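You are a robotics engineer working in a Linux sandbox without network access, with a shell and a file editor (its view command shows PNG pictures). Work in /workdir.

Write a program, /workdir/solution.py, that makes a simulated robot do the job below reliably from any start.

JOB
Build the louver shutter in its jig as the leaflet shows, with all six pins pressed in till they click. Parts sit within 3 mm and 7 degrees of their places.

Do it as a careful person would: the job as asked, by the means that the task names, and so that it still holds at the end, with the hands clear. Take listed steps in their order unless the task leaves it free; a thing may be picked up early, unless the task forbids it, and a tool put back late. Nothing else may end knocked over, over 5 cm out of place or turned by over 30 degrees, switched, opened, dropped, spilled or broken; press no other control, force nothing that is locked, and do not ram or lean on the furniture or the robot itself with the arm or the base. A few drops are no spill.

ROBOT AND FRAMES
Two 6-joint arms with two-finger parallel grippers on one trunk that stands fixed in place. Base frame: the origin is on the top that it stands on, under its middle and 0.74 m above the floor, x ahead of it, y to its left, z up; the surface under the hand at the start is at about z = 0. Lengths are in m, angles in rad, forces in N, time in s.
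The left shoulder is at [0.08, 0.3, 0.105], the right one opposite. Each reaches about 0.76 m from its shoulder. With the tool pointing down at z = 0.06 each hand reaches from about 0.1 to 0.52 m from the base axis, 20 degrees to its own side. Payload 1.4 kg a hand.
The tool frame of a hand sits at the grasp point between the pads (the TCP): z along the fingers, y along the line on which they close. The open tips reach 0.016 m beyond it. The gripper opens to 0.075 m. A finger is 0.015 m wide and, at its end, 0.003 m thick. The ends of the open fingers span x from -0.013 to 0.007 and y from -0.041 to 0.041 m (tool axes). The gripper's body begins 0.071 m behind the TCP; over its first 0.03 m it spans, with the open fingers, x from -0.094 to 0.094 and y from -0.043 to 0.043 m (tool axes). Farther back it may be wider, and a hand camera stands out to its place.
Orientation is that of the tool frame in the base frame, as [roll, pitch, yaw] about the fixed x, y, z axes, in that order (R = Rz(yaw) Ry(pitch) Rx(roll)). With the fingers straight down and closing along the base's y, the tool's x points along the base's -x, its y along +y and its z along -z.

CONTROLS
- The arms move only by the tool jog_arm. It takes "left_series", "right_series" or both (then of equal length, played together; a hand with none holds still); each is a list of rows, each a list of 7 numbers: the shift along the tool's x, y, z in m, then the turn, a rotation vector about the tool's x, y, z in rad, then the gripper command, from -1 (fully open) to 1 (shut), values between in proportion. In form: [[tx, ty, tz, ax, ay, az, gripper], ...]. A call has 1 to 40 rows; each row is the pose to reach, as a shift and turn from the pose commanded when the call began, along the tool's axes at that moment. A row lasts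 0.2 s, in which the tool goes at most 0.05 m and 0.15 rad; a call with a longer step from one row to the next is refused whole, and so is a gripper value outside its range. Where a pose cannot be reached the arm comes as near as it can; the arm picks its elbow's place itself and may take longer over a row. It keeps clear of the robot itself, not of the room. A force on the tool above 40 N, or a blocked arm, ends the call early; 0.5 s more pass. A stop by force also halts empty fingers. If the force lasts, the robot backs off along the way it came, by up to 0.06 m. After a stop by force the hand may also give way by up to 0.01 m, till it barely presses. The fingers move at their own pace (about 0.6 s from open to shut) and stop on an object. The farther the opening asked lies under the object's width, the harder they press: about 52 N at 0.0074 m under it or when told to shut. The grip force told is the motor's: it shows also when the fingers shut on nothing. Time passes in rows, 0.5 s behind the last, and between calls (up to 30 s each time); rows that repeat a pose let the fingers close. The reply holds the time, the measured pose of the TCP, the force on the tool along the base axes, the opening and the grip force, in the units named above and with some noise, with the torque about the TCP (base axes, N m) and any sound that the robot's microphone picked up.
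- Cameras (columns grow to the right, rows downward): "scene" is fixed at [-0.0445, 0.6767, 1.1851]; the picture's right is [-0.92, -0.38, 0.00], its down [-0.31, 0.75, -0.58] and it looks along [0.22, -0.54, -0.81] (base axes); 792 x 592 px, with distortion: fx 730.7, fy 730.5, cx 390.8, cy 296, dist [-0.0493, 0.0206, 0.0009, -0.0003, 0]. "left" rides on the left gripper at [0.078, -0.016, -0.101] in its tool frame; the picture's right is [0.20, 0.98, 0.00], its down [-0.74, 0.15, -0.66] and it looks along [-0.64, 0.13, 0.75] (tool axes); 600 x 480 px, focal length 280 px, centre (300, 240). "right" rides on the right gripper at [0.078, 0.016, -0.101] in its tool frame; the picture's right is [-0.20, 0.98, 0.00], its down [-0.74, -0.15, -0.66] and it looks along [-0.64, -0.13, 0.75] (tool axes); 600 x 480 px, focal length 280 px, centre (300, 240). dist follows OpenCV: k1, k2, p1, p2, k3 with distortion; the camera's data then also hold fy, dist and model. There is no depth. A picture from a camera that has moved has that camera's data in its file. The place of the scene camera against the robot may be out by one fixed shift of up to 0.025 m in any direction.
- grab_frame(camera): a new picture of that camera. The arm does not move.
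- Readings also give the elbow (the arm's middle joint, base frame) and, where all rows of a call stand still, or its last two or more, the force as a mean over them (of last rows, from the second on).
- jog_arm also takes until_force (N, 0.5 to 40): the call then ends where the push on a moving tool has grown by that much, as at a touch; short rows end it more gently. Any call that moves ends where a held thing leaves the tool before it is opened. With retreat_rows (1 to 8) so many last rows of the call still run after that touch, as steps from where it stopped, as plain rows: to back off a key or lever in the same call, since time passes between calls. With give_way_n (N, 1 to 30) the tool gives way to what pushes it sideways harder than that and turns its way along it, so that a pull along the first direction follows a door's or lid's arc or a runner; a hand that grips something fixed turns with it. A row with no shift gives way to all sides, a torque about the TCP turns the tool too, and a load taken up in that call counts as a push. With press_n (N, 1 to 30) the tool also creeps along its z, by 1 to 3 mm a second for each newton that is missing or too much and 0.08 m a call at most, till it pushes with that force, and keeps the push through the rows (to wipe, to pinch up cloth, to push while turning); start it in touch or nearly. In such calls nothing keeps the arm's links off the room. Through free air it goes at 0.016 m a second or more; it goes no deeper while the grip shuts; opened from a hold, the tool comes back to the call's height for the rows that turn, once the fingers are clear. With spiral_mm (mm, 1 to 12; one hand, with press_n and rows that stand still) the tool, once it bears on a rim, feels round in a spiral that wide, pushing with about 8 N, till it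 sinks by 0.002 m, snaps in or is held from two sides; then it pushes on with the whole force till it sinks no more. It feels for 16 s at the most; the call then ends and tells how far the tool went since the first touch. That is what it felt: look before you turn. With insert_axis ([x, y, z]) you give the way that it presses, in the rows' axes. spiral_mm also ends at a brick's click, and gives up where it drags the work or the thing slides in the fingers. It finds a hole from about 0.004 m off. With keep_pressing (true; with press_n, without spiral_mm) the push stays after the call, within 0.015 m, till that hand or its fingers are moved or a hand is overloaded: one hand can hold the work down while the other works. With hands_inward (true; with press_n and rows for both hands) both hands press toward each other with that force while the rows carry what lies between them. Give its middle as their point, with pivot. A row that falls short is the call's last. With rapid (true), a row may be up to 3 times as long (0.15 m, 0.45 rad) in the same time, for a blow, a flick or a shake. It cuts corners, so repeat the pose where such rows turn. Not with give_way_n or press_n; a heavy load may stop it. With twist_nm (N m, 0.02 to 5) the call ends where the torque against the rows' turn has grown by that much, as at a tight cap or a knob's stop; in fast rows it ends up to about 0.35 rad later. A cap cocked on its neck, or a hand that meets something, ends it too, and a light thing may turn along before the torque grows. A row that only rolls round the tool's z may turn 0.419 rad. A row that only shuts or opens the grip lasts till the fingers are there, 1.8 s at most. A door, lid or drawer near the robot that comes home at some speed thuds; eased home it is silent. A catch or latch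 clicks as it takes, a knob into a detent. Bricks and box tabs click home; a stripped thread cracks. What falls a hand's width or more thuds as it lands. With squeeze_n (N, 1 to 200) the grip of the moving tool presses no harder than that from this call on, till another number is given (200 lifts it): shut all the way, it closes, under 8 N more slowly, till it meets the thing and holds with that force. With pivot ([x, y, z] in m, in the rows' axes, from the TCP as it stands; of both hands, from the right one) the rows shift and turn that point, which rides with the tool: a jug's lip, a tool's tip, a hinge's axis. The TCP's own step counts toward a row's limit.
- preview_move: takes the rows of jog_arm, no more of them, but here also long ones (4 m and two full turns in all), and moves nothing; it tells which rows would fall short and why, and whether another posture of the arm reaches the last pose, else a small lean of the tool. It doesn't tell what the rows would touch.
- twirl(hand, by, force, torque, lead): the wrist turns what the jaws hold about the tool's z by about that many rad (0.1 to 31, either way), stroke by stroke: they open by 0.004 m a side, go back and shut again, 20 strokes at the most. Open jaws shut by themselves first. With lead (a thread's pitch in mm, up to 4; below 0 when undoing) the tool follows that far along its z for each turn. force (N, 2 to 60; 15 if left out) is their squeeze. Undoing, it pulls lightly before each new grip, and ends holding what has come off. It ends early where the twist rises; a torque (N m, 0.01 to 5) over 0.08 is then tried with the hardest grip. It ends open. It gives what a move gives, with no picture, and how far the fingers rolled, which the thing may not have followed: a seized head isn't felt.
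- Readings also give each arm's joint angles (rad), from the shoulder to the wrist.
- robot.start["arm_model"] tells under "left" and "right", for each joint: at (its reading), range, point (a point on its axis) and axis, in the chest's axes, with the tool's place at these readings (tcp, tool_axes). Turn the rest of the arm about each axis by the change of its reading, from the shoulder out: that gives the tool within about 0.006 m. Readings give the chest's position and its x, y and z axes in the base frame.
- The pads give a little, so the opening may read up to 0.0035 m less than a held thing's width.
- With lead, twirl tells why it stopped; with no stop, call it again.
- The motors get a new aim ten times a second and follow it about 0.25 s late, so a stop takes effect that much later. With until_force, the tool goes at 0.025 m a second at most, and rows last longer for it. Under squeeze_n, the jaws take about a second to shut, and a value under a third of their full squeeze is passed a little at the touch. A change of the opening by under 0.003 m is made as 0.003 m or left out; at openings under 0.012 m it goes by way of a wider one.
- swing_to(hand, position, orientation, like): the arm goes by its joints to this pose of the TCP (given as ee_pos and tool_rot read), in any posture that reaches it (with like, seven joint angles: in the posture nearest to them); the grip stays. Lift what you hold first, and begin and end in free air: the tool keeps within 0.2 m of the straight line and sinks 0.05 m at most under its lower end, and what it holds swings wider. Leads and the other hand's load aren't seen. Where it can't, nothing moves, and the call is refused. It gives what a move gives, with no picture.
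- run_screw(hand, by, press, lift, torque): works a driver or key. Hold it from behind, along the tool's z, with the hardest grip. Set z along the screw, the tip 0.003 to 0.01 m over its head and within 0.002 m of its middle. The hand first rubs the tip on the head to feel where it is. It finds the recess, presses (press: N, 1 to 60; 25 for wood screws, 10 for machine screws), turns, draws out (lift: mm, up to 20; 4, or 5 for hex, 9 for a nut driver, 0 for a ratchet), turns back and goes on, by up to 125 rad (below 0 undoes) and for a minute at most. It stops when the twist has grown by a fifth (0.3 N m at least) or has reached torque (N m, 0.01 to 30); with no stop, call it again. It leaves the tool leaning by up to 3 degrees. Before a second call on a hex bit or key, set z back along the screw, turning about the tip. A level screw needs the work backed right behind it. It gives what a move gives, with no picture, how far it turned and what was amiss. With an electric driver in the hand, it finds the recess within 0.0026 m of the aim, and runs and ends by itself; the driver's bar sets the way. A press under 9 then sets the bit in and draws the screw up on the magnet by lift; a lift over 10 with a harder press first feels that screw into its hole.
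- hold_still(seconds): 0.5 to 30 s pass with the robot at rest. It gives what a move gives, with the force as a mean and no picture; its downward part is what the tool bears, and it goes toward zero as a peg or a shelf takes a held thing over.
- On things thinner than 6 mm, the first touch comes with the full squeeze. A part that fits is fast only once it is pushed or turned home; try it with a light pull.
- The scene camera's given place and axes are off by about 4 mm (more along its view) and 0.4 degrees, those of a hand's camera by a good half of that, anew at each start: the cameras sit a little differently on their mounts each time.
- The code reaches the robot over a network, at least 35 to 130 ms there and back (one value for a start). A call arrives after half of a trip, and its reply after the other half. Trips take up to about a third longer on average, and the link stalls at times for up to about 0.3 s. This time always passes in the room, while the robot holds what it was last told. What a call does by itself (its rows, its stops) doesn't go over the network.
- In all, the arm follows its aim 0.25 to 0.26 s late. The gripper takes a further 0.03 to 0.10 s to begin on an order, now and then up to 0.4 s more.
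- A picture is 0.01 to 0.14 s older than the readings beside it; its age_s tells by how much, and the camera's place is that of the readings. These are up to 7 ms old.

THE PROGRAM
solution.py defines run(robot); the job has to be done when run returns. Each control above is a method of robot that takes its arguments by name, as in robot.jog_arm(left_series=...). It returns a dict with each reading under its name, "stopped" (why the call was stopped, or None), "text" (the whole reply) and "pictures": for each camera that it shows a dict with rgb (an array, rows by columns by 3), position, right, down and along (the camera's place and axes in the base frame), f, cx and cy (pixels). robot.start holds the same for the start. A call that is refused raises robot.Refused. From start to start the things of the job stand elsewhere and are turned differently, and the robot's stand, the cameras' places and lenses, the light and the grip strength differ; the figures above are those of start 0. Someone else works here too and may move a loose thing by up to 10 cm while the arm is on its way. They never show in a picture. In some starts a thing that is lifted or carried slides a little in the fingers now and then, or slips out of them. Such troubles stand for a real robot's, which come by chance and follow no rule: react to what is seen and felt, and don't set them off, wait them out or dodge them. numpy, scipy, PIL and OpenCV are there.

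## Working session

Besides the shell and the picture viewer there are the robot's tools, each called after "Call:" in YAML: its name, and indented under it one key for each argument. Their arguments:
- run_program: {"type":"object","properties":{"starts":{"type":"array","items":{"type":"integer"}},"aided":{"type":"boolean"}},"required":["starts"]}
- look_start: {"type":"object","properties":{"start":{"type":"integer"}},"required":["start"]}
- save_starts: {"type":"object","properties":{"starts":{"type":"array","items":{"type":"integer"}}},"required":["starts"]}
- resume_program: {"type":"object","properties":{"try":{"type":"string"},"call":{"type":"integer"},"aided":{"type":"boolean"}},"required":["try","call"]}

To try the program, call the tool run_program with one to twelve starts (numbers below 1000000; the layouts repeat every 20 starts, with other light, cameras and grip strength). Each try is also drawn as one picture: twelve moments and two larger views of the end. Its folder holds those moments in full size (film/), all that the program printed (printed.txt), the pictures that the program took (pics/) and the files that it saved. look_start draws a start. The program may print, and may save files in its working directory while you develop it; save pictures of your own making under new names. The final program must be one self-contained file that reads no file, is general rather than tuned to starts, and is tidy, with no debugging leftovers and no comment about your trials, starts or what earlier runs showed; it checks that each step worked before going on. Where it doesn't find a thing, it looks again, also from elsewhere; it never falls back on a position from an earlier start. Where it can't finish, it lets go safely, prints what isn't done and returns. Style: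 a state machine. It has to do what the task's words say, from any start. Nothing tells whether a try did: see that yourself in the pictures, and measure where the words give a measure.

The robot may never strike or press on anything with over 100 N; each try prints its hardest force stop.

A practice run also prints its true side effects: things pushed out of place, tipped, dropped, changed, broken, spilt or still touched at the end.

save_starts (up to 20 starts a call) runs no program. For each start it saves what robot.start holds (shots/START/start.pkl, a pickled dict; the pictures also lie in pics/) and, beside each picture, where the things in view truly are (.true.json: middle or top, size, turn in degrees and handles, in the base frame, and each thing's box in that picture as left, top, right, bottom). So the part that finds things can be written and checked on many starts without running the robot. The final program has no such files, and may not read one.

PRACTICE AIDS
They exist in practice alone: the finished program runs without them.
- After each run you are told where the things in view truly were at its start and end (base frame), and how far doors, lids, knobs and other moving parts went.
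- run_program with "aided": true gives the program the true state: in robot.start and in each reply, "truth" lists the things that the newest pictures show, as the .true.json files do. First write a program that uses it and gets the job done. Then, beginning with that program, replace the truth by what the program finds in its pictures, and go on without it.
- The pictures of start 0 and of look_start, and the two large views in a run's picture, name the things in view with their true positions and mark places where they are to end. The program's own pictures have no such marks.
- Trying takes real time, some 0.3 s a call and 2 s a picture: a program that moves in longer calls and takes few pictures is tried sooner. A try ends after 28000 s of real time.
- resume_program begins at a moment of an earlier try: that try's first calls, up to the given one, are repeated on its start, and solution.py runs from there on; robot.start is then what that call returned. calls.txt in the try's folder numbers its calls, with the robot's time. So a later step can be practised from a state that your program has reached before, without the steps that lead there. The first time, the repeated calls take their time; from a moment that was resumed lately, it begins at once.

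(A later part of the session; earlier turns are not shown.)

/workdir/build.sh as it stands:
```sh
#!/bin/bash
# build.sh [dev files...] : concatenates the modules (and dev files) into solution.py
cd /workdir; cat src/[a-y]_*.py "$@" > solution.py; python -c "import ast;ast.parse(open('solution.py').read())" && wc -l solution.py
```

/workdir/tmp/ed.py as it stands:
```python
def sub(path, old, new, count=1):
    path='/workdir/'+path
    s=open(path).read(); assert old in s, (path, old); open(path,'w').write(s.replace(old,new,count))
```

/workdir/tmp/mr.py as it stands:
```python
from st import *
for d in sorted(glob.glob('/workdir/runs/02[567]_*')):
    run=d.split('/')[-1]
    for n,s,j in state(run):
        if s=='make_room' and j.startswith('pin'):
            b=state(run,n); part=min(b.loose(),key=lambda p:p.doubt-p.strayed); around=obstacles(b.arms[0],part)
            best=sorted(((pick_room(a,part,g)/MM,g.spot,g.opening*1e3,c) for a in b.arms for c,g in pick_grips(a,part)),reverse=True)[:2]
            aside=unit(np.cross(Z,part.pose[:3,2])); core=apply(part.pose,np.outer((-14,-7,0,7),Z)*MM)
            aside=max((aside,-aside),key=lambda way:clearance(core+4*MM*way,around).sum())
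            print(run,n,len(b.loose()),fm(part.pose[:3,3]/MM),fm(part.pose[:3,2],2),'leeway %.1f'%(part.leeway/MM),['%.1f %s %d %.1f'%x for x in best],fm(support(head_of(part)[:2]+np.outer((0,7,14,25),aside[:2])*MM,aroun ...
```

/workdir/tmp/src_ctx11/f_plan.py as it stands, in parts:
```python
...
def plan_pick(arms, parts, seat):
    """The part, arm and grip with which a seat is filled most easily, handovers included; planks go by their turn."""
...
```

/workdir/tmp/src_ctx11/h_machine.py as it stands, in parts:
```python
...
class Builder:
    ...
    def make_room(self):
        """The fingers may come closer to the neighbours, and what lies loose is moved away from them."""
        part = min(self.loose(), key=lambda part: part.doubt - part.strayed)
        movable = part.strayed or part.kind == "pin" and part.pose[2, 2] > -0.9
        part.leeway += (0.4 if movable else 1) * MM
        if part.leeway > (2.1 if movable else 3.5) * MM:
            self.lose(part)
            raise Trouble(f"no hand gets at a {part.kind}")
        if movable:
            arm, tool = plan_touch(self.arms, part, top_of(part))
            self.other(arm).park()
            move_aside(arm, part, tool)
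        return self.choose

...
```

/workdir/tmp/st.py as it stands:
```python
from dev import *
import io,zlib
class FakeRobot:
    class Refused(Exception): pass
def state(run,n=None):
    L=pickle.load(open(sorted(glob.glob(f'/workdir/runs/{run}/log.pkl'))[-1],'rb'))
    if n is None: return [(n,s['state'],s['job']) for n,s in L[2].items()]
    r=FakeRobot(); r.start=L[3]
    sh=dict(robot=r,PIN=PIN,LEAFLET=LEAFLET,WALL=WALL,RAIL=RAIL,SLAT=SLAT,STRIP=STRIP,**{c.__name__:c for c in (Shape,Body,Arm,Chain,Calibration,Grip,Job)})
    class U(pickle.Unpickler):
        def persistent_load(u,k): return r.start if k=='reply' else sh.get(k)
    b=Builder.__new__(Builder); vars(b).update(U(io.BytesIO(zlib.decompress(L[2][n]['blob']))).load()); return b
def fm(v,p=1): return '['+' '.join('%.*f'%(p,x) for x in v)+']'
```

```bash
cd /workdir/tmp; export OMP_NUM_THREADS=1; (cd ..; ./build.sh); timeout 500 python mr.py
```

```text
2215 solution.py
025_start24 319 1 [216.8 -317.9 19.5] [0.50 -0.87 0.00] leeway 1.0 ['-0.2 head 19 2.2', '-0.2 head 19 1.9'] [12.0 12.0 12.0 0.0]
025_start30 244 1 [-1.7 -457.2 7.5] [-0.91 -0.42 0.00] leeway 1.0 ['0.2 head 19 4.7', '-0.2 head 19 4.2'] [0.0 0.0 0.0 0.0]
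026_start22 619 3 [106.7 -325.5 19.4] [-0.42 -0.91 0.01] leeway 0.0 ['-0.3 head 19 3.2', '-0.4 head 19 2.5'] [26.7 12.0 12.0 12.0]
026_start22 626 3 [99.0 -322.6 19.4] [-0.44 -0.90 0.02] leeway 0.4 ['0.2 shank 10 4.0', '-0.2 shank 10 3.1'] [12.0 12.0 12.0 12.0]
026_start35 544 1 [209.6 -240.6 19.5] [-0.54 0.84 -0.00] leeway 0.0 ['-1.1 shank 10 3.6', '-1.2 head 19 2.3'] [12.0 12.0 12.0 12.0]
026_start53 561 1 [213.8 -320.2 19.6] [0.07 1.00 0.01] leeway 0.0 ['-2.5 shank 10 3.7', '-2.6 shank 10 2.3'] [12.0 12.0 12.0 12.0]
027_start42 535 1 [106.8 -326.3 19.5] [-0.44 -0.90 0.02] leeway 0.0 ['-0.3 head 19 2.6', '-0.3 head 19 3.2'] [12.0 12.0 12.0 12.0]
027_start43 505 2 [250.3 -369.2 7.5] [0.03 -1.00 -0.01] leeway 0.0 ['0.4 shank 10 2.7', '0.2 shank 10 2.4'] [0.0 0.0 0.0 0.0]
027_start43 547 1 [-86.9 -208.4 19.4] [0.97 -0.23 0.01] leeway 0.0 ['-1.1 shank 10 4.2', '-1.2 shank 10 3.5'] [12.0 12.0 12.0 12.0]
027_start44 511 2 [-58.9 -440.1 19.5] [-0.98 -0.17 -0.01] leeway 0.0 ['1.1 head 19 4.7', '0.8 head 23 3.0'] [12.0 12.0 0.0 0.0]
027_start44 592 1 [216.2 -318.4 19.4] [0.56 -0.83 -0.01] leeway 0.0 ['-1.1 head 19 2.4', '-1.2 head 19 2.7'] [12.0 12.0 12.0 12.0]
027_start50 537 1 [-1.7 -457.4 7.3] [-0.92 -0.39 -0.02] leeway 0.0 ['-1.0 head 19 4.7', '-1.3 head 19 4.2'] [0.0 0.0 0.0 0.0]
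027_start57 621 1 [250.4 -330.5 7.3] [-0.10 -0.99 -0.01] leeway 0.0 ['0.9 shank 10 3.5', '0.9 shank 10 3.1'] [0.0 0.0 0.0 0.0]
```

```bash
cd /workdir/tmp; export OMP_NUM_THREADS=1; python - <<'E'
from ed import sub
sub('src/h_machine.py','''        if movable:
            arm, tool = plan_touch''','''        if movable and plan_pick(self.arms, [part], self.seat) is None:
            arm, tool = plan_touch''')
sub('src/h_machine.py','"""The fingers may come closer to the neighbours, and what lies loose is moved away from them."""','"""The fingers may come closer to the neighbours; if that is not enough, what lies loose is moved away from them."""')
E
cd ..; ./build.sh; cd tmp; timeout 550 python fake2.py 3 0.0 2>&1 | tail -30
```

```text
2215 solution.py
pin left shank 0.20 -0.78
pin right shank 0.20 -1.0
pin right shank 0.30 -0.0
pin right shank 0.30 -0.0
pin right head 0.30 -0.0
pin left head 0.47 -0.0
the shutter is built
58.753437757492065
```

```bash
cd /workdir; cp -r src tmp/src_ctx12; ./build.sh dev/rec.py
```

```text
2316 solution.py
```

Call:
run_program:
  starts: [54,55,58,59,60,61,62,63,64,65,66,67]

```text
start 54: the program ran to its end; ended at 903 s after 355 calls; force stops 0; side effects: none; picture: runs/028_start54/film.png
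truly, at the start (base frame, m): louver slat middle [0.284, 0.295, 0.028], turned -90.0 degrees; louver slat middle [0.284, 0.335, 0.028], turned -90.0 degrees; louver slat middle [0.284, 0.375, 0.028], turned -90.0 degrees; louver slat middle [0.284, 0.415, 0.028], turned -90.0 degrees; louver slat middle [0.284, 0.455, 0.028], turned -90.0 degrees; louver slat middle [0.284, -0.205, 0.028], turned -90.0 degrees; louver slat middle [0.284, -0.245, 0.028], turned -90.0 degrees; louver slat middle [0.284, -0.285, 0.028], turned -90.0 degrees; louver slat middle [0.284, -0.325, 0.028], turned -90.0 degrees; louver slat middle [0.284, -0.365, 0.028], turned -90.0 degrees; middle rail middle [0.446, 0.365, 0.035], turned 0.0 degrees; cover strip middle [0.431, 0.045, 0.028], turned -90.0 degrees; cover strip middle [0.495, 0.045, 0.028], turned -90.0 degrees; strip pin middle [0.55, -0.389, 0.013], turned -20.0 degrees; strip pin middle [0.214, -0.418, 0.013], turned 88.0 degrees; strip pin middle [0.438, -0.374, 0.02], turned 105.0 degrees
truly, at the end (base frame, m): louver slat middle [0.283, 0.182, 0.027], turned 90.0 degrees; louver slat middle [0.283, 0.158, 0.027], turned -90.0 degrees; louver slat middle [0.283, 0.133, 0.027], turned 90.0 degrees; louver slat middle [0.284, 0.109, 0.027], turned -90.0 degrees; louver slat middle [0.284, 0.084, 0.027], turned 90.0 degrees; louver slat middle [0.283, 0.012, 0.027], turned -90.0 degrees; louver slat middle [0.284, -0.013, 0.027], turned -90.0 degrees; louver slat middle [0.284, -0.037, 0.027], turned -90.0 degrees; louver slat middle [0.284, -0.062, 0.027], turned -90.0 degrees; louver slat middle [0.284, -0.365, 0.028], turned -90.0 degrees; middle rail middle [0.283, 0.045, 0.028], turned -90.0 degrees; cover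 strip middle [0.431, 0.045, 0.028], turned -90.0 degrees; cover strip middle [0.495, 0.045, 0.028], turned -90.0 degrees; strip pin middle [0.55, -0.389, 0.013], turned -20.0 degrees; strip pin middle [0.214, -0.418, 0.013], turned 88.0 degrees; strip pin middle [0.503, -0.219, 0.02], turned 115.0 degrees
trouble: a slat is not where it was
trouble: the slat 9 is not in its seat
trouble: the fingers do not have the slat as planned
trouble: the fingers do not have the slat as planned
trouble: the fingers do not have the slat as planned
trouble: the fingers do not have the slat as planned
trouble: the fingers do not have the slat as planned
trouble: the fingers do not have the slat as planned
trouble: the fingers do not have the slat as planned
trouble: the fingers do not have the slat as planned
trouble: the fingers do not have the slat as planned
giving up: the fingers do not have the slat as planned
not done: slat 9, slat 10, strip 1, strip 2, pin 1, pin 2, pin 3, pin 4, pin 5, pin 6

start 55: the program ran to its end; ended at 1730 s after 621 calls; force stops 0; side effects: none; picture: runs/028_start55/film.png
truly, at the start (base frame, m): louver slat middle [0.284, 0.295, 0.028], turned -90.0 degrees; louver slat middle [0.284, 0.335, 0.028], turned -90.0 degrees; louver slat middle [0.284, 0.375, 0.028], turned -90.0 degrees; louver slat middle [0.284, 0.415, 0.028], turned -90.0 degrees; louver slat middle [0.284, 0.455, 0.028], turned -90.0 degrees; louver slat middle [0.284, -0.205, 0.028], turned -90.0 degrees; louver slat middle [0.284, -0.245, 0.028], turned -90.0 degrees; louver slat middle [0.284, -0.285, 0.028], turned -90.0 degrees; louver slat middle [0.284, -0.325, 0.028], turned -90.0 degrees; louver slat middle [0.284, -0.365, 0.028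], turned -90.0 degrees; middle rail middle [0.446, 0.365, 0.035], turned 0.0 degrees; cover strip middle [0.431, 0.045, 0.028], turned -90.0 degrees; cover strip middle [0.495, 0.045, 0.028], turned -90.0 degrees; strip pin middle [0.268, -0.171, 0.02], turned -172.0 degrees; strip pin middle [0.496, -0.197, 0.02], turned -57.0 degrees; strip pin middle [0.357, -0.425, 0.007], turned -149.0 degrees
truly, at the end (base frame, m): louver slat middle [0.284, 0.181, 0.027], turned 90.0 degrees; louver slat middle [0.285, 0.157, 0.027], turned 90.0 degrees; louver slat middle [0.284, 0.132, 0.027], turned -90.0 degrees; louver slat middle [0.284, 0.108, 0.027], turned -90.0 degrees; louver slat middle [0.284, 0.083, 0.027], turned 90.0 degrees; louver slat middle [0.285, 0.011, 0.027], turned -90.0 degrees; louver slat middle [0.284, -0.014, 0.027], turned -90.0 degrees; louver slat middle [0.284, -0.038, 0.027], turned -90.0 degrees; louver slat middle [0.284, -0.063, 0.027], turned -90.0 degrees; louver slat middle [0.284, -0.087, 0.027], turned -90.0 degrees; middle rail middle [0.284, 0.044, 0.028], turned -90.0 degrees; cover strip middle [0.201, 0.044, 0.045], turned -90.0 degrees; cover strip middle [0.368, 0.043, 0.045], turned -90.0 degrees; strip pin middle [0.368, 0.044, 0.046], turned -142.0 degrees; strip pin middle [0.2, 0.045, 0.046], turned -55.0 degrees; strip pin middle [0.201, 0.214, 0.046], turned 68.0 degrees
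trouble: the pin does not find its hole
the shutter is built

start 58: the program ran to its end; ended at 2006 s after 744 calls; force stops 0; side effects: none; picture: runs/028_start58/film.png
truly, at the start (base frame, m): louver slat middle [0.284, 0.295, 0.028], turned -90.0 degrees; louver slat middle [0.284, 0.335, 0.028], turned -90.0 degrees; louver slat middle [0.284, 0.375, 0.028], turned -90.0 degrees; louver slat middle [0.284, 0.415, 0.028], turned -90.0 degrees; louver slat middle [0.284, 0.455, 0.028], turned -90.0 degrees; louver slat middle [0.284, -0.205, 0.028], turned -90.0 degrees; louver slat middle [0.284, -0.245, 0.028], turned -90.0 degrees; louver slat middle [0.284, -0.285, 0.028], turned -90.0 degrees; louver slat middle [0.284, -0.325, 0.028], turned -90.0 degrees; louver slat middle [0.284, -0.365, 0.028], turned -90.0 degrees; middle rail middle [0.446, 0.365, 0.035], turned 0.0 degrees; cover strip middle [0.431, 0.045, 0.028], turned -90.0 degrees; cover strip middle [0.495, 0.045, 0.028], turned -90.0 degrees; strip pin middle [0.518, -0.296, 0.02], turned -74.0 degrees; strip pin middle [0.541, -0.244, 0.013], turned -124.0 degrees; strip pin middle [0.527, -0.402, 0.02], turned -40.0 degrees
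truly, at the end (base frame, m): louver slat middle [0.284, 0.182, 0.027], turned 90.0 degrees; louver slat middle [0.283, 0.158, 0.027], turned -90.0 degrees; louver slat middle [0.283, 0.133, 0.027], turned -90.0 degrees; louver slat middle [0.283, 0.084, 0.027], turned -90.0 degrees; louver slat middle [0.283, 0.012, 0.027], turned -90.0 degrees; louver slat middle [0.283, -0.013, 0.027], turned -90.0 degrees; louver slat middle [0.283, -0.037, 0.027], turned -90.0 degrees; louver slat middle [0.283, -0.062, 0.027], turned -90.0 degrees; louver slat middle [0.283, -0.086, 0.027], turned -90.0 degrees; middle rail middle [0.283, 0.045, 0.028], turned -90.0 degrees; cover strip middle [0.199, 0.044, 0.045], turned 90.0 degrees; cover strip middle [0.368, 0.044, 0.045], turned -90.0 degrees; strip pin middle [0.368, 0.045, 0.047], turned 38.0 degrees; strip pin middle [0.368, 0.215, 0.046], turned -121.0 degrees; strip pin middle [0.199, -0.125, 0.046], turned -160.0 degrees; strip pin middle [0.2, 0.045, 0.046], turned -116.0 degrees
trouble: the part has to be taken anew
trouble: a pin is not where it was
trouble: the pin lies otherwise than planned for
the shutter is built

start 59: the program ran to its end; ended at 1624 s after 589 calls; force stops 0; side effects: none; picture: runs/028_start59/film.png
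truly, at the start (base frame, m): louver slat middle [0.284, 0.295, 0.028], turned -90.0 degrees; louver slat middle [0.284, 0.335, 0.028], turned -90.0 degrees; louver slat middle [0.284, 0.375, 0.028], turned -90.0 degrees; louver slat middle [0.284, 0.415, 0.028], turned -90.0 degrees; louver slat middle [0.284, 0.455, 0.028], turned -90.0 degrees; louver slat middle [0.284, -0.205, 0.028], turned -90.0 degrees; louver slat middle [0.284, -0.245, 0.028], turned -90.0 degrees; louver slat middle [0.284, -0.285, 0.028], turned -90.0 degrees; louver slat middle [0.284, -0.325, 0.028], turned -90.0 degrees; louver slat middle [0.284, -0.365, 0.028], turned -90.0 degrees; middle rail middle [0.446, 0.365, 0.035], turned 0.0 degrees; cover strip middle [0.431, 0.045, 0.028], turned -90.0 degrees; cover strip middle [0.495, 0.045, 0.028], turned -90.0 degrees; strip pin middle [0.384, -0.237, 0.02], turned -113.0 degrees; strip pin middle [0.44, -0.424, 0.007], turned -179.0 degrees; strip pin middle [0.505, -0.244, 0.02], turned 146.0 degrees
truly, at the end (base frame, m): louver slat middle [0.283, 0.181, 0.027], turned 90.0 degrees; louver slat middle [0.283, 0.157, 0.027], turned 90.0 degrees; louver slat middle [0.283, 0.132, 0.027], turned -90.0 degrees; louver slat middle [0.283, 0.108, 0.027], turned -90.0 degrees; louver slat middle [0.284, 0.083, 0.027], turned 90.0 degrees; louver slat middle [0.284, 0.011, 0.027], turned -90.0 degrees; louver slat middle [0.284, -0.014, 0.027], turned -90.0 degrees; louver slat middle [0.284, -0.038, 0.027], turned -90.0 degrees; louver slat middle [0.284, -0.063, 0.027], turned -90.0 degrees; louver slat middle [0.285, -0.087, 0.027], turned -90.0 degrees; middle rail middle [0.283, 0.044, 0.028], turned -90.0 degrees; cover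 strip middle [0.2, 0.044, 0.045], turned -90.0 degrees; cover strip middle [0.369, 0.044, 0.045], turned -90.0 degrees; strip pin middle [0.368, 0.045, 0.046], turned -174.0 degrees; strip pin middle [0.368, 0.215, 0.047], turned 55.0 degrees; strip pin middle [0.2, -0.126, 0.046], turned -118.0 degrees
trouble: a pin is not where it was
the shutter is built

start 60: the program ran to its end; ended at 1774 s after 660 calls; force stops 0; side effects: none; picture: runs/028_start60/film.png
truly, at the start (base frame, m): louver slat middle [0.284, 0.195, 0.028], turned -90.0 degrees; louver slat middle [0.284, 0.235, 0.028], turned -90.0 degrees; louver slat middle [0.284, 0.275, 0.028], turned -90.0 degrees; louver slat middle [0.284, 0.315, 0.028], turned -90.0 degrees; louver slat middle [0.284, 0.355, 0.028], turned -90.0 degrees; louver slat middle [0.284, -0.305, 0.028], turned -90.0 degrees; louver slat middle [0.284, -0.345, 0.028], turned -90.0 degrees; louver slat middle [0.284, -0.385, 0.028], turned -90.0 degrees; louver slat middle [0.284, -0.425, 0.028], turned -90.0 degrees; louver slat middle [0.284, -0.465, 0.028], turned -90.0 degrees; middle rail middle [0.446, 0.265, 0.035], turned 0.0 degrees; cover strip middle [0.431, -0.055, 0.028], turned -90.0 degrees; cover strip middle [0.495, -0.055, 0.028], turned -90.0 degrees; strip pin middle [0.298, -0.28, 0.02], turned -4.0 degrees; strip pin middle [0.368, -0.274, 0.02], turned 157.0 degrees; strip pin middle [0.228, -0.536, 0.007], turned -112.0 degrees
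truly, at the end (base frame, m): louver slat middle [0.283, 0.033, 0.027], turned -90.0 degrees; louver slat middle [0.284, 0.008, 0.027], turned -90.0 degrees; louver slat middle [0.284, -0.016, 0.027], turned 90.0 degrees; louver slat middle [0.283, -0.089, 0.027], turned -90.0 degrees; louver slat middle [0.283, -0.113, 0.027], turned -90.0 degrees; louver slat middle [0.283, -0.138, 0.027], turned -90.0 degrees; louver slat middle [0.283, -0.162, 0.027], turned -90.0 degrees; louver slat middle [0.284, -0.187, 0.027], turned 90.0 degrees; middle rail middle [0.284, -0.055, 0.028], turned 90.0 degrees; cover strip middle [0.2, -0.055, 0.045], turned -90.0 degrees; cover strip middle [0.367, -0.054, 0.045], turned -90.0 degrees; strip pin middle [0.368, -0.055, 0.046], turned -141.0 degrees; strip pin middle [0.2, -0.055, 0.047], turned -142.0 degrees; strip pin middle [0.2, -0.225, 0.046], turned -40.0 degrees; strip pin middle [0.368, -0.225, 0.047], turned -88.0 degrees; roller sleeve middle [0.327, 0.682, 0.056], turned -90.0 degrees
trouble: a slat is not where it was
trouble: the slat 10 is not in its seat
the shutter is built

start 61: the program ran to its end; ended at 1691 s after 606 calls; force stops 0; side effects: none; picture: runs/028_start61/film.png
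truly, at the start (base frame, m): louver slat middle [0.284, 0.295, 0.028], turned -90.0 degrees; louver slat middle [0.284, 0.335, 0.028], turned -90.0 degrees; louver slat middle [0.284, 0.375, 0.028], turned -90.0 degrees; louver slat middle [0.284, 0.415, 0.028], turned -90.0 degrees; louver slat middle [0.284, 0.455, 0.028], turned -90.0 degrees; louver slat middle [0.284, -0.205, 0.028], turned -90.0 degrees; louver slat middle [0.284, -0.245, 0.028], turned -90.0 degrees; louver slat middle [0.284, -0.285, 0.028], turned -90.0 degrees; louver slat middle [0.284, -0.325, 0.028], turned -90.0 degrees; louver slat middle [0.284, -0.365, 0.028], turned -90.0 degrees; middle rail middle [0.446, 0.365, 0.035], turned 0.0 degrees; cover strip middle [0.431, 0.045, 0.028], turned -90.0 degrees; cover strip middle [0.495, 0.045, 0.028], turned -90.0 degrees; strip pin middle [0.319, -0.436, 0.007], turned -118.0 degrees; strip pin middle [0.497, -0.185, 0.02], turned 172.0 degrees; strip pin middle [0.516, -0.378, 0.02], turned -124.0 degrees
truly, at the end (base frame, m): louver slat middle [0.283, 0.182, 0.027], turned 90.0 degrees; louver slat middle [0.283, 0.157, 0.027], turned -90.0 degrees; louver slat middle [0.283, 0.133, 0.027], turned -90.0 degrees; louver slat middle [0.283, 0.108, 0.027], turned 90.0 degrees; louver slat middle [0.283, 0.083, 0.027], turned -90.0 degrees; louver slat middle [0.284, 0.011, 0.027], turned -90.0 degrees; louver slat middle [0.284, -0.014, 0.027], turned -90.0 degrees; louver slat middle [0.284, -0.038, 0.027], turned -90.0 degrees; louver slat middle [0.284, -0.063, 0.027], turned -90.0 degrees; louver slat middle [0.284, -0.087, 0.027], turned -90.0 degrees; middle rail middle [0.283, 0.045, 0.028], turned -90.0 degrees;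 cover strip middle [0.2, 0.045, 0.045], turned -90.0 degrees; cover strip middle [0.367, 0.044, 0.045], turned -90.0 degrees; strip pin middle [0.2, -0.126, 0.047], turned 135.0 degrees; strip pin middle [0.2, 0.215, 0.046], turned -161.0 degrees; strip pin middle [0.368, 0.215, 0.047], turned -114.0 degrees
trouble: a pin is not where it was
trouble: the fingers do not have the pin as planned
trouble: the pin lies otherwise than planned for
the shutter is built

start 62: the program ran to its end; ended at 1879 s after 668 calls; force stops 0; side effects: none; picture: runs/028_start62/film.png
truly, at the start (base frame, m): louver slat middle [0.284, 0.295, 0.028], turned -90.0 degrees; louver slat middle [0.284, 0.335, 0.028], turned -90.0 degrees; louver slat middle [0.284, 0.375, 0.028], turned -90.0 degrees; louver slat middle [0.284, 0.415, 0.028], turned -90.0 degrees; louver slat middle [0.284, 0.455, 0.028], turned -90.0 degrees; louver slat middle [0.284, -0.205, 0.028], turned -90.0 degrees; louver slat middle [0.284, -0.245, 0.028], turned -90.0 degrees; louver slat middle [0.284, -0.285, 0.028], turned -90.0 degrees; louver slat middle [0.284, -0.325, 0.028], turned -90.0 degrees; louver slat middle [0.284, -0.365, 0.028], turned -90.0 degrees; middle rail middle [0.446, 0.365, 0.035], turned 0.0 degrees; cover strip middle [0.431, 0.045, 0.028], turned -90.0 degrees; cover strip middle [0.495, 0.045, 0.028], turned -90.0 degrees; strip pin middle [0.293, -0.169, 0.019], turned 152.0 degrees; strip pin middle [0.392, -0.279, 0.019], turned 155.0 degrees; strip pin middle [0.471, -0.361, 0.019], turned -99.0 degrees
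truly, at the end (base frame, m): louver slat middle [0.284, 0.183, 0.027], turned 90.0 degrees; louver slat middle [0.283, 0.158, 0.027], turned -90.0 degrees; louver slat middle [0.283, 0.134, 0.027], turned 90.0 degrees; louver slat middle [0.284, 0.109, 0.027], turned -90.0 degrees; louver slat middle [0.283, 0.085, 0.027], turned 90.0 degrees; louver slat middle [0.284, 0.012, 0.027], turned -90.0 degrees; louver slat middle [0.283, -0.012, 0.027], turned -90.0 degrees; louver slat middle [0.284, -0.037, 0.027], turned -90.0 degrees; louver slat middle [0.284, -0.061, 0.027], turned -90.0 degrees; louver slat middle [0.284, -0.086, 0.027], turned -90.0 degrees; middle rail middle [0.283, 0.046, 0.028], turned -90.0 degrees; cover strip middle [0.199, 0.046, 0.045], turned 90.0 degrees; cover strip middle [0.367, 0.047, 0.045], turned 90.0 degrees; strip pin middle [0.2, 0.215, 0.046], turned -169.0 degrees; strip pin middle [0.2, 0.045, 0.046], turned 96.0 degrees; strip pin middle [0.368, 0.046, 0.046], turned -60.0 degrees
trouble: a pin is not where it was
the shutter is built

start 63: the program ran to its end; ended at 1668 s after 600 calls; force stops 0; side effects: none; picture: runs/028_start63/film.png
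truly, at the start (base frame, m): louver slat middle [0.284, 0.295, 0.028], turned -90.0 degrees; louver slat middle [0.284, 0.335, 0.028], turned -90.0 degrees; louver slat middle [0.284, 0.375, 0.028], turned -90.0 degrees; louver slat middle [0.284, 0.415, 0.028], turned -90.0 degrees; louver slat middle [0.284, 0.455, 0.028], turned -90.0 degrees; louver slat middle [0.284, -0.205, 0.028], turned -90.0 degrees; louver slat middle [0.284, -0.245, 0.028], turned -90.0 degrees; louver slat middle [0.284, -0.285, 0.028], turned -90.0 degrees; louver slat middle [0.284, -0.325, 0.028], turned -90.0 degrees; louver slat middle [0.284, -0.365, 0.028], turned -90.0 degrees; middle rail middle [0.446, 0.365, 0.035], turned 0.0 degrees; cover strip middle [0.431, 0.045, 0.028], turned -90.0 degrees; cover strip middle [0.495, 0.045, 0.028], turned -90.0 degrees; strip pin middle [0.518, -0.392, 0.02], turned 148.0 degrees; strip pin middle [0.509, -0.364, 0.02], turned -22.0 degrees; strip pin middle [0.299, -0.397, 0.02], turned 25.0 degrees
truly, at the end (base frame, m): louver slat middle [0.284, 0.183, 0.027], turned 90.0 degrees; louver slat middle [0.284, 0.158, 0.027], turned -90.0 degrees; louver slat middle [0.284, 0.134, 0.027], turned -90.0 degrees; louver slat middle [0.284, 0.109, 0.027], turned 90.0 degrees; louver slat middle [0.284, 0.085, 0.027], turned 90.0 degrees; louver slat middle [0.284, 0.012, 0.027], turned -90.0 degrees; louver slat middle [0.284, -0.012, 0.027], turned -90.0 degrees; louver slat middle [0.284, -0.037, 0.027], turned -90.0 degrees; louver slat middle [0.284, -0.061, 0.027], turned -90.0 degrees; louver slat middle [0.284, -0.086, 0.027], turned -90.0 degrees; middle rail middle [0.284, 0.045, 0.028], turned -90.0 degrees; cover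 strip middle [0.2, 0.046, 0.045], turned 90.0 degrees; cover strip middle [0.367, 0.045, 0.045], turned -90.0 degrees; strip pin middle [0.368, 0.045, 0.046], turned 124.0 degrees; strip pin middle [0.368, -0.125, 0.046], turned 112.0 degrees; strip pin middle [0.368, 0.215, 0.047], turned -11.0 degrees
the shutter is built

start 64: the program ran to its end; ended at 1742 s after 626 calls; force stops 0; side effects: none; picture: runs/028_start64/film.png
truly, at the start (base frame, m): louver slat middle [0.284, 0.295, 0.028], turned -90.0 degrees; louver slat middle [0.284, 0.335, 0.028], turned -90.0 degrees; louver slat middle [0.284, 0.375, 0.028], turned -90.0 degrees; louver slat middle [0.284, 0.415, 0.028], turned -90.0 degrees; louver slat middle [0.284, 0.455, 0.028], turned -90.0 degrees; louver slat middle [0.284, -0.205, 0.028], turned -90.0 degrees; louver slat middle [0.284, -0.245, 0.028], turned -90.0 degrees; louver slat middle [0.284, -0.285, 0.028], turned -90.0 degrees; louver slat middle [0.284, -0.325, 0.028], turned -90.0 degrees; louver slat middle [0.284, -0.365, 0.028], turned -90.0 degrees; middle rail middle [0.446, 0.365, 0.035], turned 0.0 degrees; cover strip middle [0.431, 0.045, 0.028], turned -90.0 degrees; cover strip middle [0.495, 0.045, 0.028], turned -90.0 degrees; strip pin middle [0.228, -0.395, 0.02], turned 99.0 degrees; strip pin middle [0.448, -0.188, 0.019], turned 79.0 degrees; strip pin middle [0.519, -0.401, 0.02], turned 89.0 degrees
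truly, at the end (base frame, m): louver slat middle [0.283, 0.182, 0.027], turned 90.0 degrees; louver slat middle [0.283, 0.158, 0.027], turned -90.0 degrees; louver slat middle [0.283, 0.133, 0.027], turned -90.0 degrees; louver slat middle [0.283, 0.109, 0.027], turned -90.0 degrees; louver slat middle [0.283, 0.084, 0.027], turned -90.0 degrees; louver slat middle [0.283, 0.012, 0.027], turned -90.0 degrees; louver slat middle [0.283, -0.013, 0.027], turned -90.0 degrees; louver slat middle [0.283, -0.037, 0.027], turned -90.0 degrees; louver slat middle [0.283, -0.062, 0.027], turned -90.0 degrees; louver slat middle [0.283, -0.086, 0.027], turned -90.0 degrees; middle rail middle [0.283, 0.045, 0.028], turned -90.0 degrees; cover strip middle [0.199, 0.044, 0.045], turned -90.0 degrees; cover strip middle [0.368, 0.044, 0.045], turned 90.0 degrees; strip pin middle [0.368, 0.045, 0.047], turned -34.0 degrees; strip pin middle [0.368, -0.125, 0.046], turned -162.0 degrees; strip pin middle [0.367, 0.215, 0.046], turned -108.0 degrees
trouble: the pin lies otherwise than planned for
trouble: a pin is not where it was
the shutter is built

start 65: the program ran to its end; ended at 1676 s after 606 calls; force stops 0; side effects: none; picture: runs/028_start65/film.png
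truly, at the start (base frame, m): louver slat middle [0.284, 0.295, 0.028], turned -90.0 degrees; louver slat middle [0.284, 0.335, 0.028], turned -90.0 degrees; louver slat middle [0.284, 0.375, 0.028], turned -90.0 degrees; louver slat middle [0.284, 0.415, 0.028], turned -90.0 degrees; louver slat middle [0.284, 0.455, 0.028], turned -90.0 degrees; louver slat middle [0.284, -0.205, 0.028], turned -90.0 degrees; louver slat middle [0.284, -0.245, 0.028], turned -90.0 degrees; louver slat middle [0.284, -0.285, 0.028], turned -90.0 degrees; louver slat middle [0.284, -0.325, 0.028], turned -90.0 degrees; louver slat middle [0.284, -0.365, 0.028], turned -90.0 degrees; middle rail middle [0.446, 0.365, 0.035], turned 0.0 degrees; cover strip middle [0.431, 0.045, 0.028], turned -90.0 degrees; cover strip middle [0.495, 0.045, 0.028], turned -90.0 degrees; strip pin middle [0.388, -0.393, 0.02], turned 94.0 degrees; strip pin middle [0.311, -0.423, 0.007], turned -93.0 degrees; strip pin middle [0.504, -0.26, 0.019], turned -88.0 degrees
truly, at the end (base frame, m): louver slat middle [0.283, 0.183, 0.027], turned 90.0 degrees; louver slat middle [0.283, 0.158, 0.027], turned -90.0 degrees; louver slat middle [0.284, 0.134, 0.027], turned -90.0 degrees; louver slat middle [0.283, 0.109, 0.027], turned -90.0 degrees; louver slat middle [0.284, 0.085, 0.027], turned 90.0 degrees; louver slat middle [0.283, 0.012, 0.027], turned -90.0 degrees; louver slat middle [0.283, -0.012, 0.027], turned -90.0 degrees; louver slat middle [0.283, -0.037, 0.027], turned -90.0 degrees; louver slat middle [0.283, -0.061, 0.027], turned -90.0 degrees; louver slat middle [0.284, -0.086, 0.027], turned -90.0 degrees; middle rail middle [0.283, 0.045, 0.028], turned -90.0 degrees; cover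 strip middle [0.2, 0.045, 0.045], turned -90.0 degrees; cover strip middle [0.367, 0.045, 0.045], turned -90.0 degrees; strip pin middle [0.2, -0.124, 0.046], turned 69.0 degrees; strip pin middle [0.368, -0.124, 0.046], turned -138.0 degrees; strip pin middle [0.2, 0.046, 0.046], turned -132.0 degrees
the shutter is built

start 66: the program ran to its end; ended at 1568 s after 571 calls; force stops 0; side effects: none; picture: runs/028_start66/film.png
truly, at the start (base frame, m): louver slat middle [0.284, 0.345, 0.028], turned -90.0 degrees; louver slat middle [0.284, 0.385, 0.028], turned -90.0 degrees; louver slat middle [0.284, 0.425, 0.028], turned -90.0 degrees; louver slat middle [0.284, 0.465, 0.028], turned -90.0 degrees; louver slat middle [0.284, 0.505, 0.028], turned -90.0 degrees; louver slat middle [0.284, -0.155, 0.028], turned -90.0 degrees; louver slat middle [0.284, -0.195, 0.028], turned -90.0 degrees; louver slat middle [0.284, -0.235, 0.028], turned -90.0 degrees; louver slat middle [0.284, -0.275, 0.028], turned -90.0 degrees; louver slat middle [0.284, -0.315, 0.028], turned -90.0 degrees; middle rail middle [0.446, 0.415, 0.035], turned 0.0 degrees; cover strip middle [0.431, 0.095, 0.028], turned -90.0 degrees; cover strip middle [0.495, 0.095, 0.028], turned -90.0 degrees; strip pin middle [0.421, -0.395, 0.007], turned 153.0 degrees; strip pin middle [0.511, -0.316, 0.019], turned 173.0 degrees; strip pin middle [0.358, -0.349, 0.019], turned 154.0 degrees
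truly, at the end (base frame, m): louver slat middle [0.285, 0.232, 0.027], turned -90.0 degrees; louver slat middle [0.284, 0.208, 0.027], turned 90.0 degrees; louver slat middle [0.284, 0.183, 0.027], turned 90.0 degrees; louver slat middle [0.284, 0.159, 0.027], turned 90.0 degrees; louver slat middle [0.284, 0.134, 0.027], turned -90.0 degrees; louver slat middle [0.284, 0.062, 0.027], turned -90.0 degrees; louver slat middle [0.284, 0.037, 0.027], turned -90.0 degrees; louver slat middle [0.284, 0.013, 0.027], turned -90.0 degrees; louver slat middle [0.284, -0.012, 0.027], turned -90.0 degrees; louver slat middle [0.284, -0.036, 0.027], turned -90.0 degrees; middle rail middle [0.283, 0.095, 0.028], turned -90.0 degrees; cover strip middle [0.2, 0.095, 0.045], turned -90.0 degrees; cover strip middle [0.368, 0.095, 0.045], turned -90.0 degrees; strip pin middle [0.368, -0.075, 0.047], turned 53.0 degrees; strip pin middle [0.368, 0.095, 0.046], turned 78.0 degrees; strip pin middle [0.2, 0.095, 0.046], turned 68.0 degrees
the shutter is built

start 67: the program ran to its end; ended at 1925 s after 716 calls; force stops 0; side effects: none; picture: runs/028_start67/film.png
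truly, at the start (base frame, m): louver slat middle [0.284, 0.245, 0.028], turned -90.0 degrees; louver slat middle [0.284, 0.285, 0.028], turned -90.0 degrees; louver slat middle [0.284, 0.325, 0.028], turned -90.0 degrees; louver slat middle [0.284, 0.365, 0.028], turned -90.0 degrees; louver slat middle [0.284, 0.405, 0.028], turned -90.0 degrees; louver slat middle [0.284, -0.255, 0.028], turned -90.0 degrees; louver slat middle [0.284, -0.295, 0.028], turned -90.0 degrees; louver slat middle [0.284, -0.335, 0.028], turned -90.0 degrees; louver slat middle [0.284, -0.375, 0.028], turned -90.0 degrees; louver slat middle [0.284, -0.415, 0.028], turned -90.0 degrees; middle rail middle [0.446, 0.315, 0.035], turned 0.0 degrees; cover strip middle [0.431, -0.005, 0.028], turned -90.0 degrees; cover strip middle [0.495, -0.005, 0.028], turned -90.0 degrees; strip pin middle [0.395, -0.242, 0.02], turned -91.0 degrees; strip pin middle [0.538, -0.323, 0.008], turned -118.0 degrees; strip pin middle [0.45, -0.447, 0.02], turned 16.0 degrees
truly, at the end (base frame, m): louver slat middle [0.284, 0.133, 0.027], turned -90.0 degrees; louver slat middle [0.284, 0.108, 0.027], turned -90.0 degrees; louver slat middle [0.285, 0.084, 0.027], turned 90.0 degrees; louver slat middle [0.284, 0.059, 0.027], turned -90.0 degrees; louver slat middle [0.283, 0.035, 0.027], turned 90.0 degrees; louver slat middle [0.284, -0.038, 0.027], turned -90.0 degrees; louver slat middle [0.283, -0.062, 0.027], turned -90.0 degrees; louver slat middle [0.283, -0.087, 0.027], turned -90.0 degrees; louver slat middle [0.283, -0.111, 0.027], turned -90.0 degrees; louver slat middle [0.283, -0.136, 0.027], turned -90.0 degrees; middle rail middle [0.283, -0.004, 0.028], turned -90.0 degrees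; cover strip middle [0.2, -0.004, 0.045], turned -90.0 degrees; cover strip middle [0.368, -0.005, 0.045], turned -90.0 degrees; strip pin middle [0.367, -0.175, 0.046], turned -164.0 degrees; strip pin middle [0.2, -0.004, 0.046], turned -29.0 degrees; strip pin middle [0.2, 0.166, 0.046], turned -10.0 degrees
trouble: a rail is not where it was
trouble: the picture does not show both the frame and the strip in the hand
the shutter is built
```

```bash
cd /workdir/tmp; grep RECOVER ../runs/028_*/log.txt | cut -c1-200; cat lg.sh; grep -n "slat 9" ../runs/028_start54/log.txt | head -20
```

```text
../runs/028_start54/log.txt:276 RECOVER t=749 cpu=40 slat 9 a slat is not where it was
../runs/028_start54/log.txt:282 RECOVER t=759 cpu=46 slat 9 the slat 9 is not in its seat
../runs/028_start54/log.txt:290 RECOVER t=778 cpu=47 slat 9 the fingers do not have the slat as planned
../runs/028_start54/log.txt:298 RECOVER t=792 cpu=48 slat 9 the fingers do not have the slat as planned
../runs/028_start54/log.txt:306 RECOVER t=806 cpu=49 slat 9 the fingers do not have the slat as planned
../runs/028_start54/log.txt:314 RECOVER t=821 cpu=50 slat 9 the fingers do not have the slat as planned
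../runs/028_start54/log.txt:322 RECOVER t=837 cpu=51 slat 9 the fingers do not have the slat as planned
../runs/028_start54/log.txt:330 RECOVER t=852 cpu=52 slat 9 the fingers do not have the slat as planned
../runs/028_start54/log.txt:338 RECOVER t=869 cpu=54 slat 9 the fingers do not have the slat as planned
../runs/028_start54/log.txt:346 RECOVER t=885 cpu=55 slat 9 the fingers do not have the slat as planned
../runs/028_start54/log.txt:354 RECOVER t=899 cpu=56 slat 9 the fingers do not have the slat as planned
../runs/028_start55/log.txt:423 RECOVER t=1152 cpu=71 pin 2 the pin does not find its hole
../runs/028_start58/log.txt:503 RECOVER t=1366 cpu=106 pin 2 the part has to be taken anew
../runs/028_start58/log.txt:507 RECOVER t=1370 cpu=107 pin 2 a pin is not where it was
../runs/028_start58/log.txt:513 RECOVER t=1378 cpu=112 pin 2 the pin lies otherwise than planned for
../runs/028_start59/log.txt:509 RECOVER t=1393 cpu=126 pin 5 a pin is not where it was
../runs/028_start60/log.txt:289 RECOVER t=760 cpu=43 slat 10 a slat is not where it was
../runs/028_start60/log.txt:295 RECOVER t=772 cpu=49 slat 10 the slat 10 is not in its seat
../runs/028_start61/log.txt:351 RECOVER t=960 cpu=75 pin 1 a pin is not where it was
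../runs/028_start61/log.txt:511 RECOVER t=1400 cpu=125 pin 5 the fingers do not have the pin as planned
../runs/028_start61/log.txt:516 RECOVER t=1410 cpu=130 pin 5 the pin lies otherwise than planned for
../runs/028_start62/log.txt:378 RECOVER t=1045 cpu=83 pin 1 a pin is not where it was
../runs/028_start64/log.txt:518 RECOVER t=1420 cpu=141 pin 5 the pin lies otherwise than planned for
../runs/028_start64/log.txt:528 RECOVER t=1450 cpu=147 pin 5 a pin is not where it was
../runs/028_start67/log.txt:34 RECOVER t=61 cpu=5 middle rail a rail is not where it was
../runs/028_start67/log.txt:363 RECOVER t=950 cpu=56 strip 2 the picture does not show both the frame and the strip in the hand
#!/bin/bash
# lg.sh run from to : log lines between calls
awk -v a=$2 -v b=$3 '$1>=a && $1<=b' /workdir/runs/$1/log.txt | grep -v "TEXT ..stops so far[^,]*, [^,]*$" | grep -v "${4:-orient ok\|CHOOSE}" | cut -c1-170
301:260 FETCH t=706 cpu=38 slat 9 
308:266 ROUTE t=720 cpu=39 slat 9 
309:266 FIT t=720 cpu=39 slat 9 
320:276 RECOVER t=749 cpu=40 slat 9 a slat is not where it was
321:278 CHOOSE t=751 cpu=40 slat 9 
322:278 SEARCH t=751 cpu=40 slat 9 
326:282 JUDGE t=759 cpu=46 slat 9 
327:282   OFF slat 9 [-22.5 9.1 13.2 -1.6 178.0 -4.0] [23.2 15.9]
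328:282 RECOVER t=759 cpu=46 slat 9 the slat 9 is not in its seat
329:284 CHOOSE t=764 cpu=46 slat 9 
330:284 FETCH t=764 cpu=46 slat 9 
335:290 RECOVER t=778 cpu=47 slat 9 the fingers do not have the slat as planned
336:292 CHOOSE t=780 cpu=47 slat 9 
337:292 FETCH t=780 cpu=47 slat 9 
342:298 RECOVER t=792 cpu=48 slat 9 the fingers do not have the slat as planned
343:300 CHOOSE t=794 cpu=48 slat 9 
344:300 FETCH t=794 cpu=49 slat 9 
349:306 RECOVER t=806 cpu=49 slat 9 the fingers do not have the slat as planned
350:308 CHOOSE t=808 cpu=49 slat 9 
351:308 FETCH t=808 cpu=50 slat 9 
```

```bash
cd /workdir; cat dev/rec.py; cat tmp/st.py; cat tmp/v.py
```

```text
# ---- development recorder
import pickle, time, sys, traceback
np.set_printoptions(precision=2, suppress=True, linewidth=200)
LOG, VIEWS, SAVES, OUT, last_view = [], [], {}, open('log.txt', 'w'), [None]
BEGUN, CAP_SECONDS = time.time(), 4300
def md(g): return np.asarray(g) * np.r_[[1e3] * 3, [1 / DEG] * 3]
def fm(v, p=1): return '[' + ' '.join('%.*f' % (p, x) for x in v) + ']'
def note(*a): print(REC.n, *a, file=OUT, flush=True)
class Rec:
    def __init__(self, robot):
        self.r, self.start, self.n, self.Refused, self.t = robot, robot.start, 0, robot.Refused, 0
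    def __getattr__(self, name):
        def call(**kw):
            self.n += 1
            if time.time() - BEGUN > CAP_SECONDS or self.n > 1800: raise RuntimeError('development cap reached')
            out = getattr(self.r, name)(**kw)
            if name != 'grab_frame':
                self.t = out['t']
                LOG.append(('call', self.n, name, kw, {k: v for k, v in out.items() if k != 'pictures'}))
                extra = [l for l in out['text'].split('\n') if l and not l.startswith(('t:', 'left_', 'right_', 'chest', 'left joints', 'right joints'))]
                if extra: note('   TEXT', extra)
            elif out.get('truth'):
                LOG.append(('pic', self.n, kw['camera'], out.get('truth')))
            return out
        return call
def callers(): return '<'.join(f.name for f in traceback.extract_stack()[::-1] if not f.name.startswith('w_') and f.name not in ('callers', 'look', 'snap', 'look_at_frame'))[:28].split('<run')[0]
def record(arm, view):
    VIEWS[-1].update(camera=view.camera.copy(), tool=arm.tool, opening=arm.opening, mount=arm.mount, scene=[(b.kind, b.pose.copy(), b.fixed) for b in arm.scene], hands=[b.shape.boxes[0, :, 1] for b in arm.scene if b.kind == 'hand'])
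def patch():
    global refine, locate_body, locate_camera, sight
    sight0 = sight
    def w_sight(arm, part, loose):
        old = part.pose; sight0(arm, part, loose); record(arm, last_view[0])
        if part.kind == 'pin': note('      pin at', fm(part.pose[:3, 3] / MM), fm(part.pose[:3, 2], 2), fm(md(gap(old, part.pose))))
    sight = w_sight
    snap, orient, creep, refine0, lb, lc = Arm.snap, Arm.orient, Arm.creep, refine, locate_body, locate_camera
    last = {'m': Match()}
    def w_snap(arm):
        view = last_view[0] = snap(arm); VIEWS.append(dict(tag=callers(), n=REC.n, h=arm.side, f=view.focal)); record(arm, view); return view
    def w_lb(*a, **k): last['m'] = lb(*a, **k); last.setdefault('all', []).append(last['m']); return last['m']
    def w_lc(*a, **k): last['m'] = lc(*a, **k); return last['m']
    def w_orient(arm, view, *a):
        old = arm.tool; ok = orient(arm, view, *a); record(arm, view); m = last['m']
        note('  ', arm.side[0], VIEWS[-1]['tag'], 'orient', 'ok' if ok else 'FAILED', m.count, '%.2f' % m.share, fm(md(gap(old, arm.tool)))); return ok
    def w_refine(arm, view, body, *a, **k):
        old = body.pose; last['all'] = []; ok = refine0(arm, view, body, *a, **k); record(arm, view); g = gap(old, body.pose)
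        if body is arm.held or body.kind == 'pin' and body.pose[2, 3] > 0.08: R = arm.tool[:3, :3]; g = np.r_[g[:3] @ R, g[3:] @ R]
        if body.kind != 'frame' or not ok: note('     ', body.kind, 'held' if body is arm.held else 'at ' + fm(body.pose[:3, 3] / MM), 'ok' if ok else 'FAILED', ' / '.join('%d %.2f %.0f' % (m.count, m.share, m.merit) for m in last['all']), fm(md(g)))
        return ok
    def w_creep(arm, *goals, **k):
        ok = creep(arm, *goals, **k); note('  ', arm.side[0], callers(), 'miss', fm(md(gap(goals[-1], arm.tool))), 'F', fm(arm.reply[arm.side + '_wrist_force']), arm.opening); return ok
    Arm.snap, Arm.orient, Arm.creep, refine, locate_body, locate_camera = w_snap, w_orient, w_creep, w_refine, w_lb, w_lc
import io
def shared(): return dict(robot=REC, PIN=PIN, LEAFLET=LEAFLET, WALL=WALL, RAIL=RAIL, SLAT=SLAT, STRIP=STRIP, **{c.__name__: c for c in (Shape, Body, Arm, Chain, Calibration, Grip, Job)})
def freeze(b, state):
    names = {id(v): k for k, v in shared().items()}
    class P(pickle.Pickler):
        def persistent_id(s, o): return names.get(id(o), 'reply' if isinstance(o, dict) and 'left_ee_pos' in o else 'view' if isinstance(o, View) else None)
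    f = io.BytesIO(); P(f).dump({k: v for k, v in vars(b).items() if k not in STATES + ['trouble', 'faults']})
    import zlib
    return dict(state=state, job=b.job.name if b.job else None, blob=zlib.compress(f.getvalue()))
def thaw(b, s):
    import zlib
    class U(pickle.Unpickler):
        def persistent_load(u, k): return REC.r.start if k == 'reply' else shared().get(k)
    vars(b).update(U(io.BytesIO(zlib.decompress(s['blob']))).load())
    for x in [b] + b.scene + b.lost: x.views = []
RESUME = None
def tweak(b): pass
def run(robot):
    global REC
    REC = Rec(robot); patch()
    if RESUME: REC.start = RESUME['start']; REC.n = RESUME['n']
    b = Builder(REC); tweak(b)
    def wrap(name, f):
        def w_state():
            note('%s t=%.0f cpu=%.0f' % (name.upper(), REC.t, time.process_time()), b.job.name if b.job else '', b.trouble if name == 'recover' else '')
            if name in ('choose', 'route', 'search', 'press', 'make_room'): SAVES[REC.n] = freeze(b, name)
            if name == 'fetch': note('  plan', b.plan[1].side, b.plan[2].spot, '%.2f' % b.plan[2].cost, fm(b.plan[0].pose[:3, 3] / MM), fm(b.plan[2].on(b.plan[0].pose)[:3, 2], 2))
            if name == 'hand_over': note('  plan', b.plan[0].spot, '%.2f' % b.plan[0].cost, fm(b.plan[1][:3, 3] / MM), fm(b.plan[0].on(b.plan[1])[:3, 2], 2))
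            if name == 'judge': note('  OFF', b.job.name, fm(md(gap(np.eye(4), inverse(b.seat) @ b.job.part.pose))), fm(np.array(misfit(b.job.part, b.seat)) / MM))
            if name == 'recover' and not isinstance(b.trouble, Trouble): note(''.join(traceback.format_exception(b.trouble)))
            known = list(b.scene)
            nxt = f()
            if name == 'search':
                if VIEWS: record([a for a in b.arms if a.side == VIEWS[-1]['h']][0], last_view[0])
                for x in b.scene:
                    if x not in known and not any(y.kind == x.kind and np.linalg.norm(gap(x.pose, y.pose)[:3]) < 0.004 for y in known): note('  FOUND', x.kind, fm(x.pose[:3, 3] / MM), fm(turn_of(x.pose[:3, :3]) / DEG, 0), 'doubt %.1f' % x.doubt)
            return nxt
        return w_state
    for name in STATES:
        if hasattr(b, name): setattr(b, name, wrap(name, getattr(b, name)))
    try:
        if RESUME: thaw(b, RESUME['save'])
        b.run(getattr(b, RESUME['save']['state'] if RESUME else 'find_jig'))
    except Exception:
        note(traceback.format_exc()); raise
    finally:
        pickle.dump((LOG, VIEWS, SAVES, REC.start), open('log.pkl', 'wb'))
STATES = 'find_jig calibrate choose search fetch route hand_over fit check judge recover finish press put_down give_up make_room'.split()
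from dev import *
import io,zlib
class FakeRobot:
    class Refused(Exception): pass
def state(run,n=None):
    L=pickle.load(open(sorted(glob.glob(f'/workdir/runs/{run}/log.pkl'))[-1],'rb'))
    if n is None: return [(n,s['state'],s['job']) for n,s in L[2].items()]
    r=FakeRobot(); r.start=L[3]
    sh=dict(robot=r,PIN=PIN,LEAFLET=LEAFLET,WALL=WALL,RAIL=RAIL,SLAT=SLAT,STRIP=STRIP,**{c.__name__:c for c in (Shape,Body,Arm,Chain,Calibration,Grip,Job)})
    class U(pickle.Unpickler):
        def persistent_load(u,k): return r.start if k=='reply' else sh.get(k)
    b=Builder.__new__(Builder); vars(b).update(U(io.BytesIO(zlib.decompress(L[2][n]['blob']))).load()); return b
def fm(v,p=1): return '['+' '.join('%.*f'%(p,x) for x in v)+']'
from dev import *
# v.py run cols scale idx... [k=kinds] [c=x0,y0,x1,y1]
LOG,V=load(sys.argv[1]); a=[x for x in sys.argv[4:] if '=' not in x]; o=dict(x.split('=') for x in sys.argv[4:] if '=' in x); sc=float(sys.argv[3])
if not a: print([(e['tag'],e['n']) for e in V.values()]); sys.exit()
ims=[overlay(V[int(i)],sc,o['k'].split(',') if 'k' in o else None) if o.get('k')!='none' else draw(mkview(V[int(i)])[0],[],sc) for i in a]
if 'c' in o:
    x0,y0,x1,y1=(int(int(x)*sc) for x in o['c'].split(',')); ims=[im[y0:y1,x0:x1].copy() for im in ims]
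    for im,i in zip(ims,a): cv2.putText(im,'%s %s'%(V[int(i)]['tag'],V[int(i)]['n']),(5,18),0,0.6,(0,255,255),2)
tile(ims,int(sys.argv[2]),'a.png')
```

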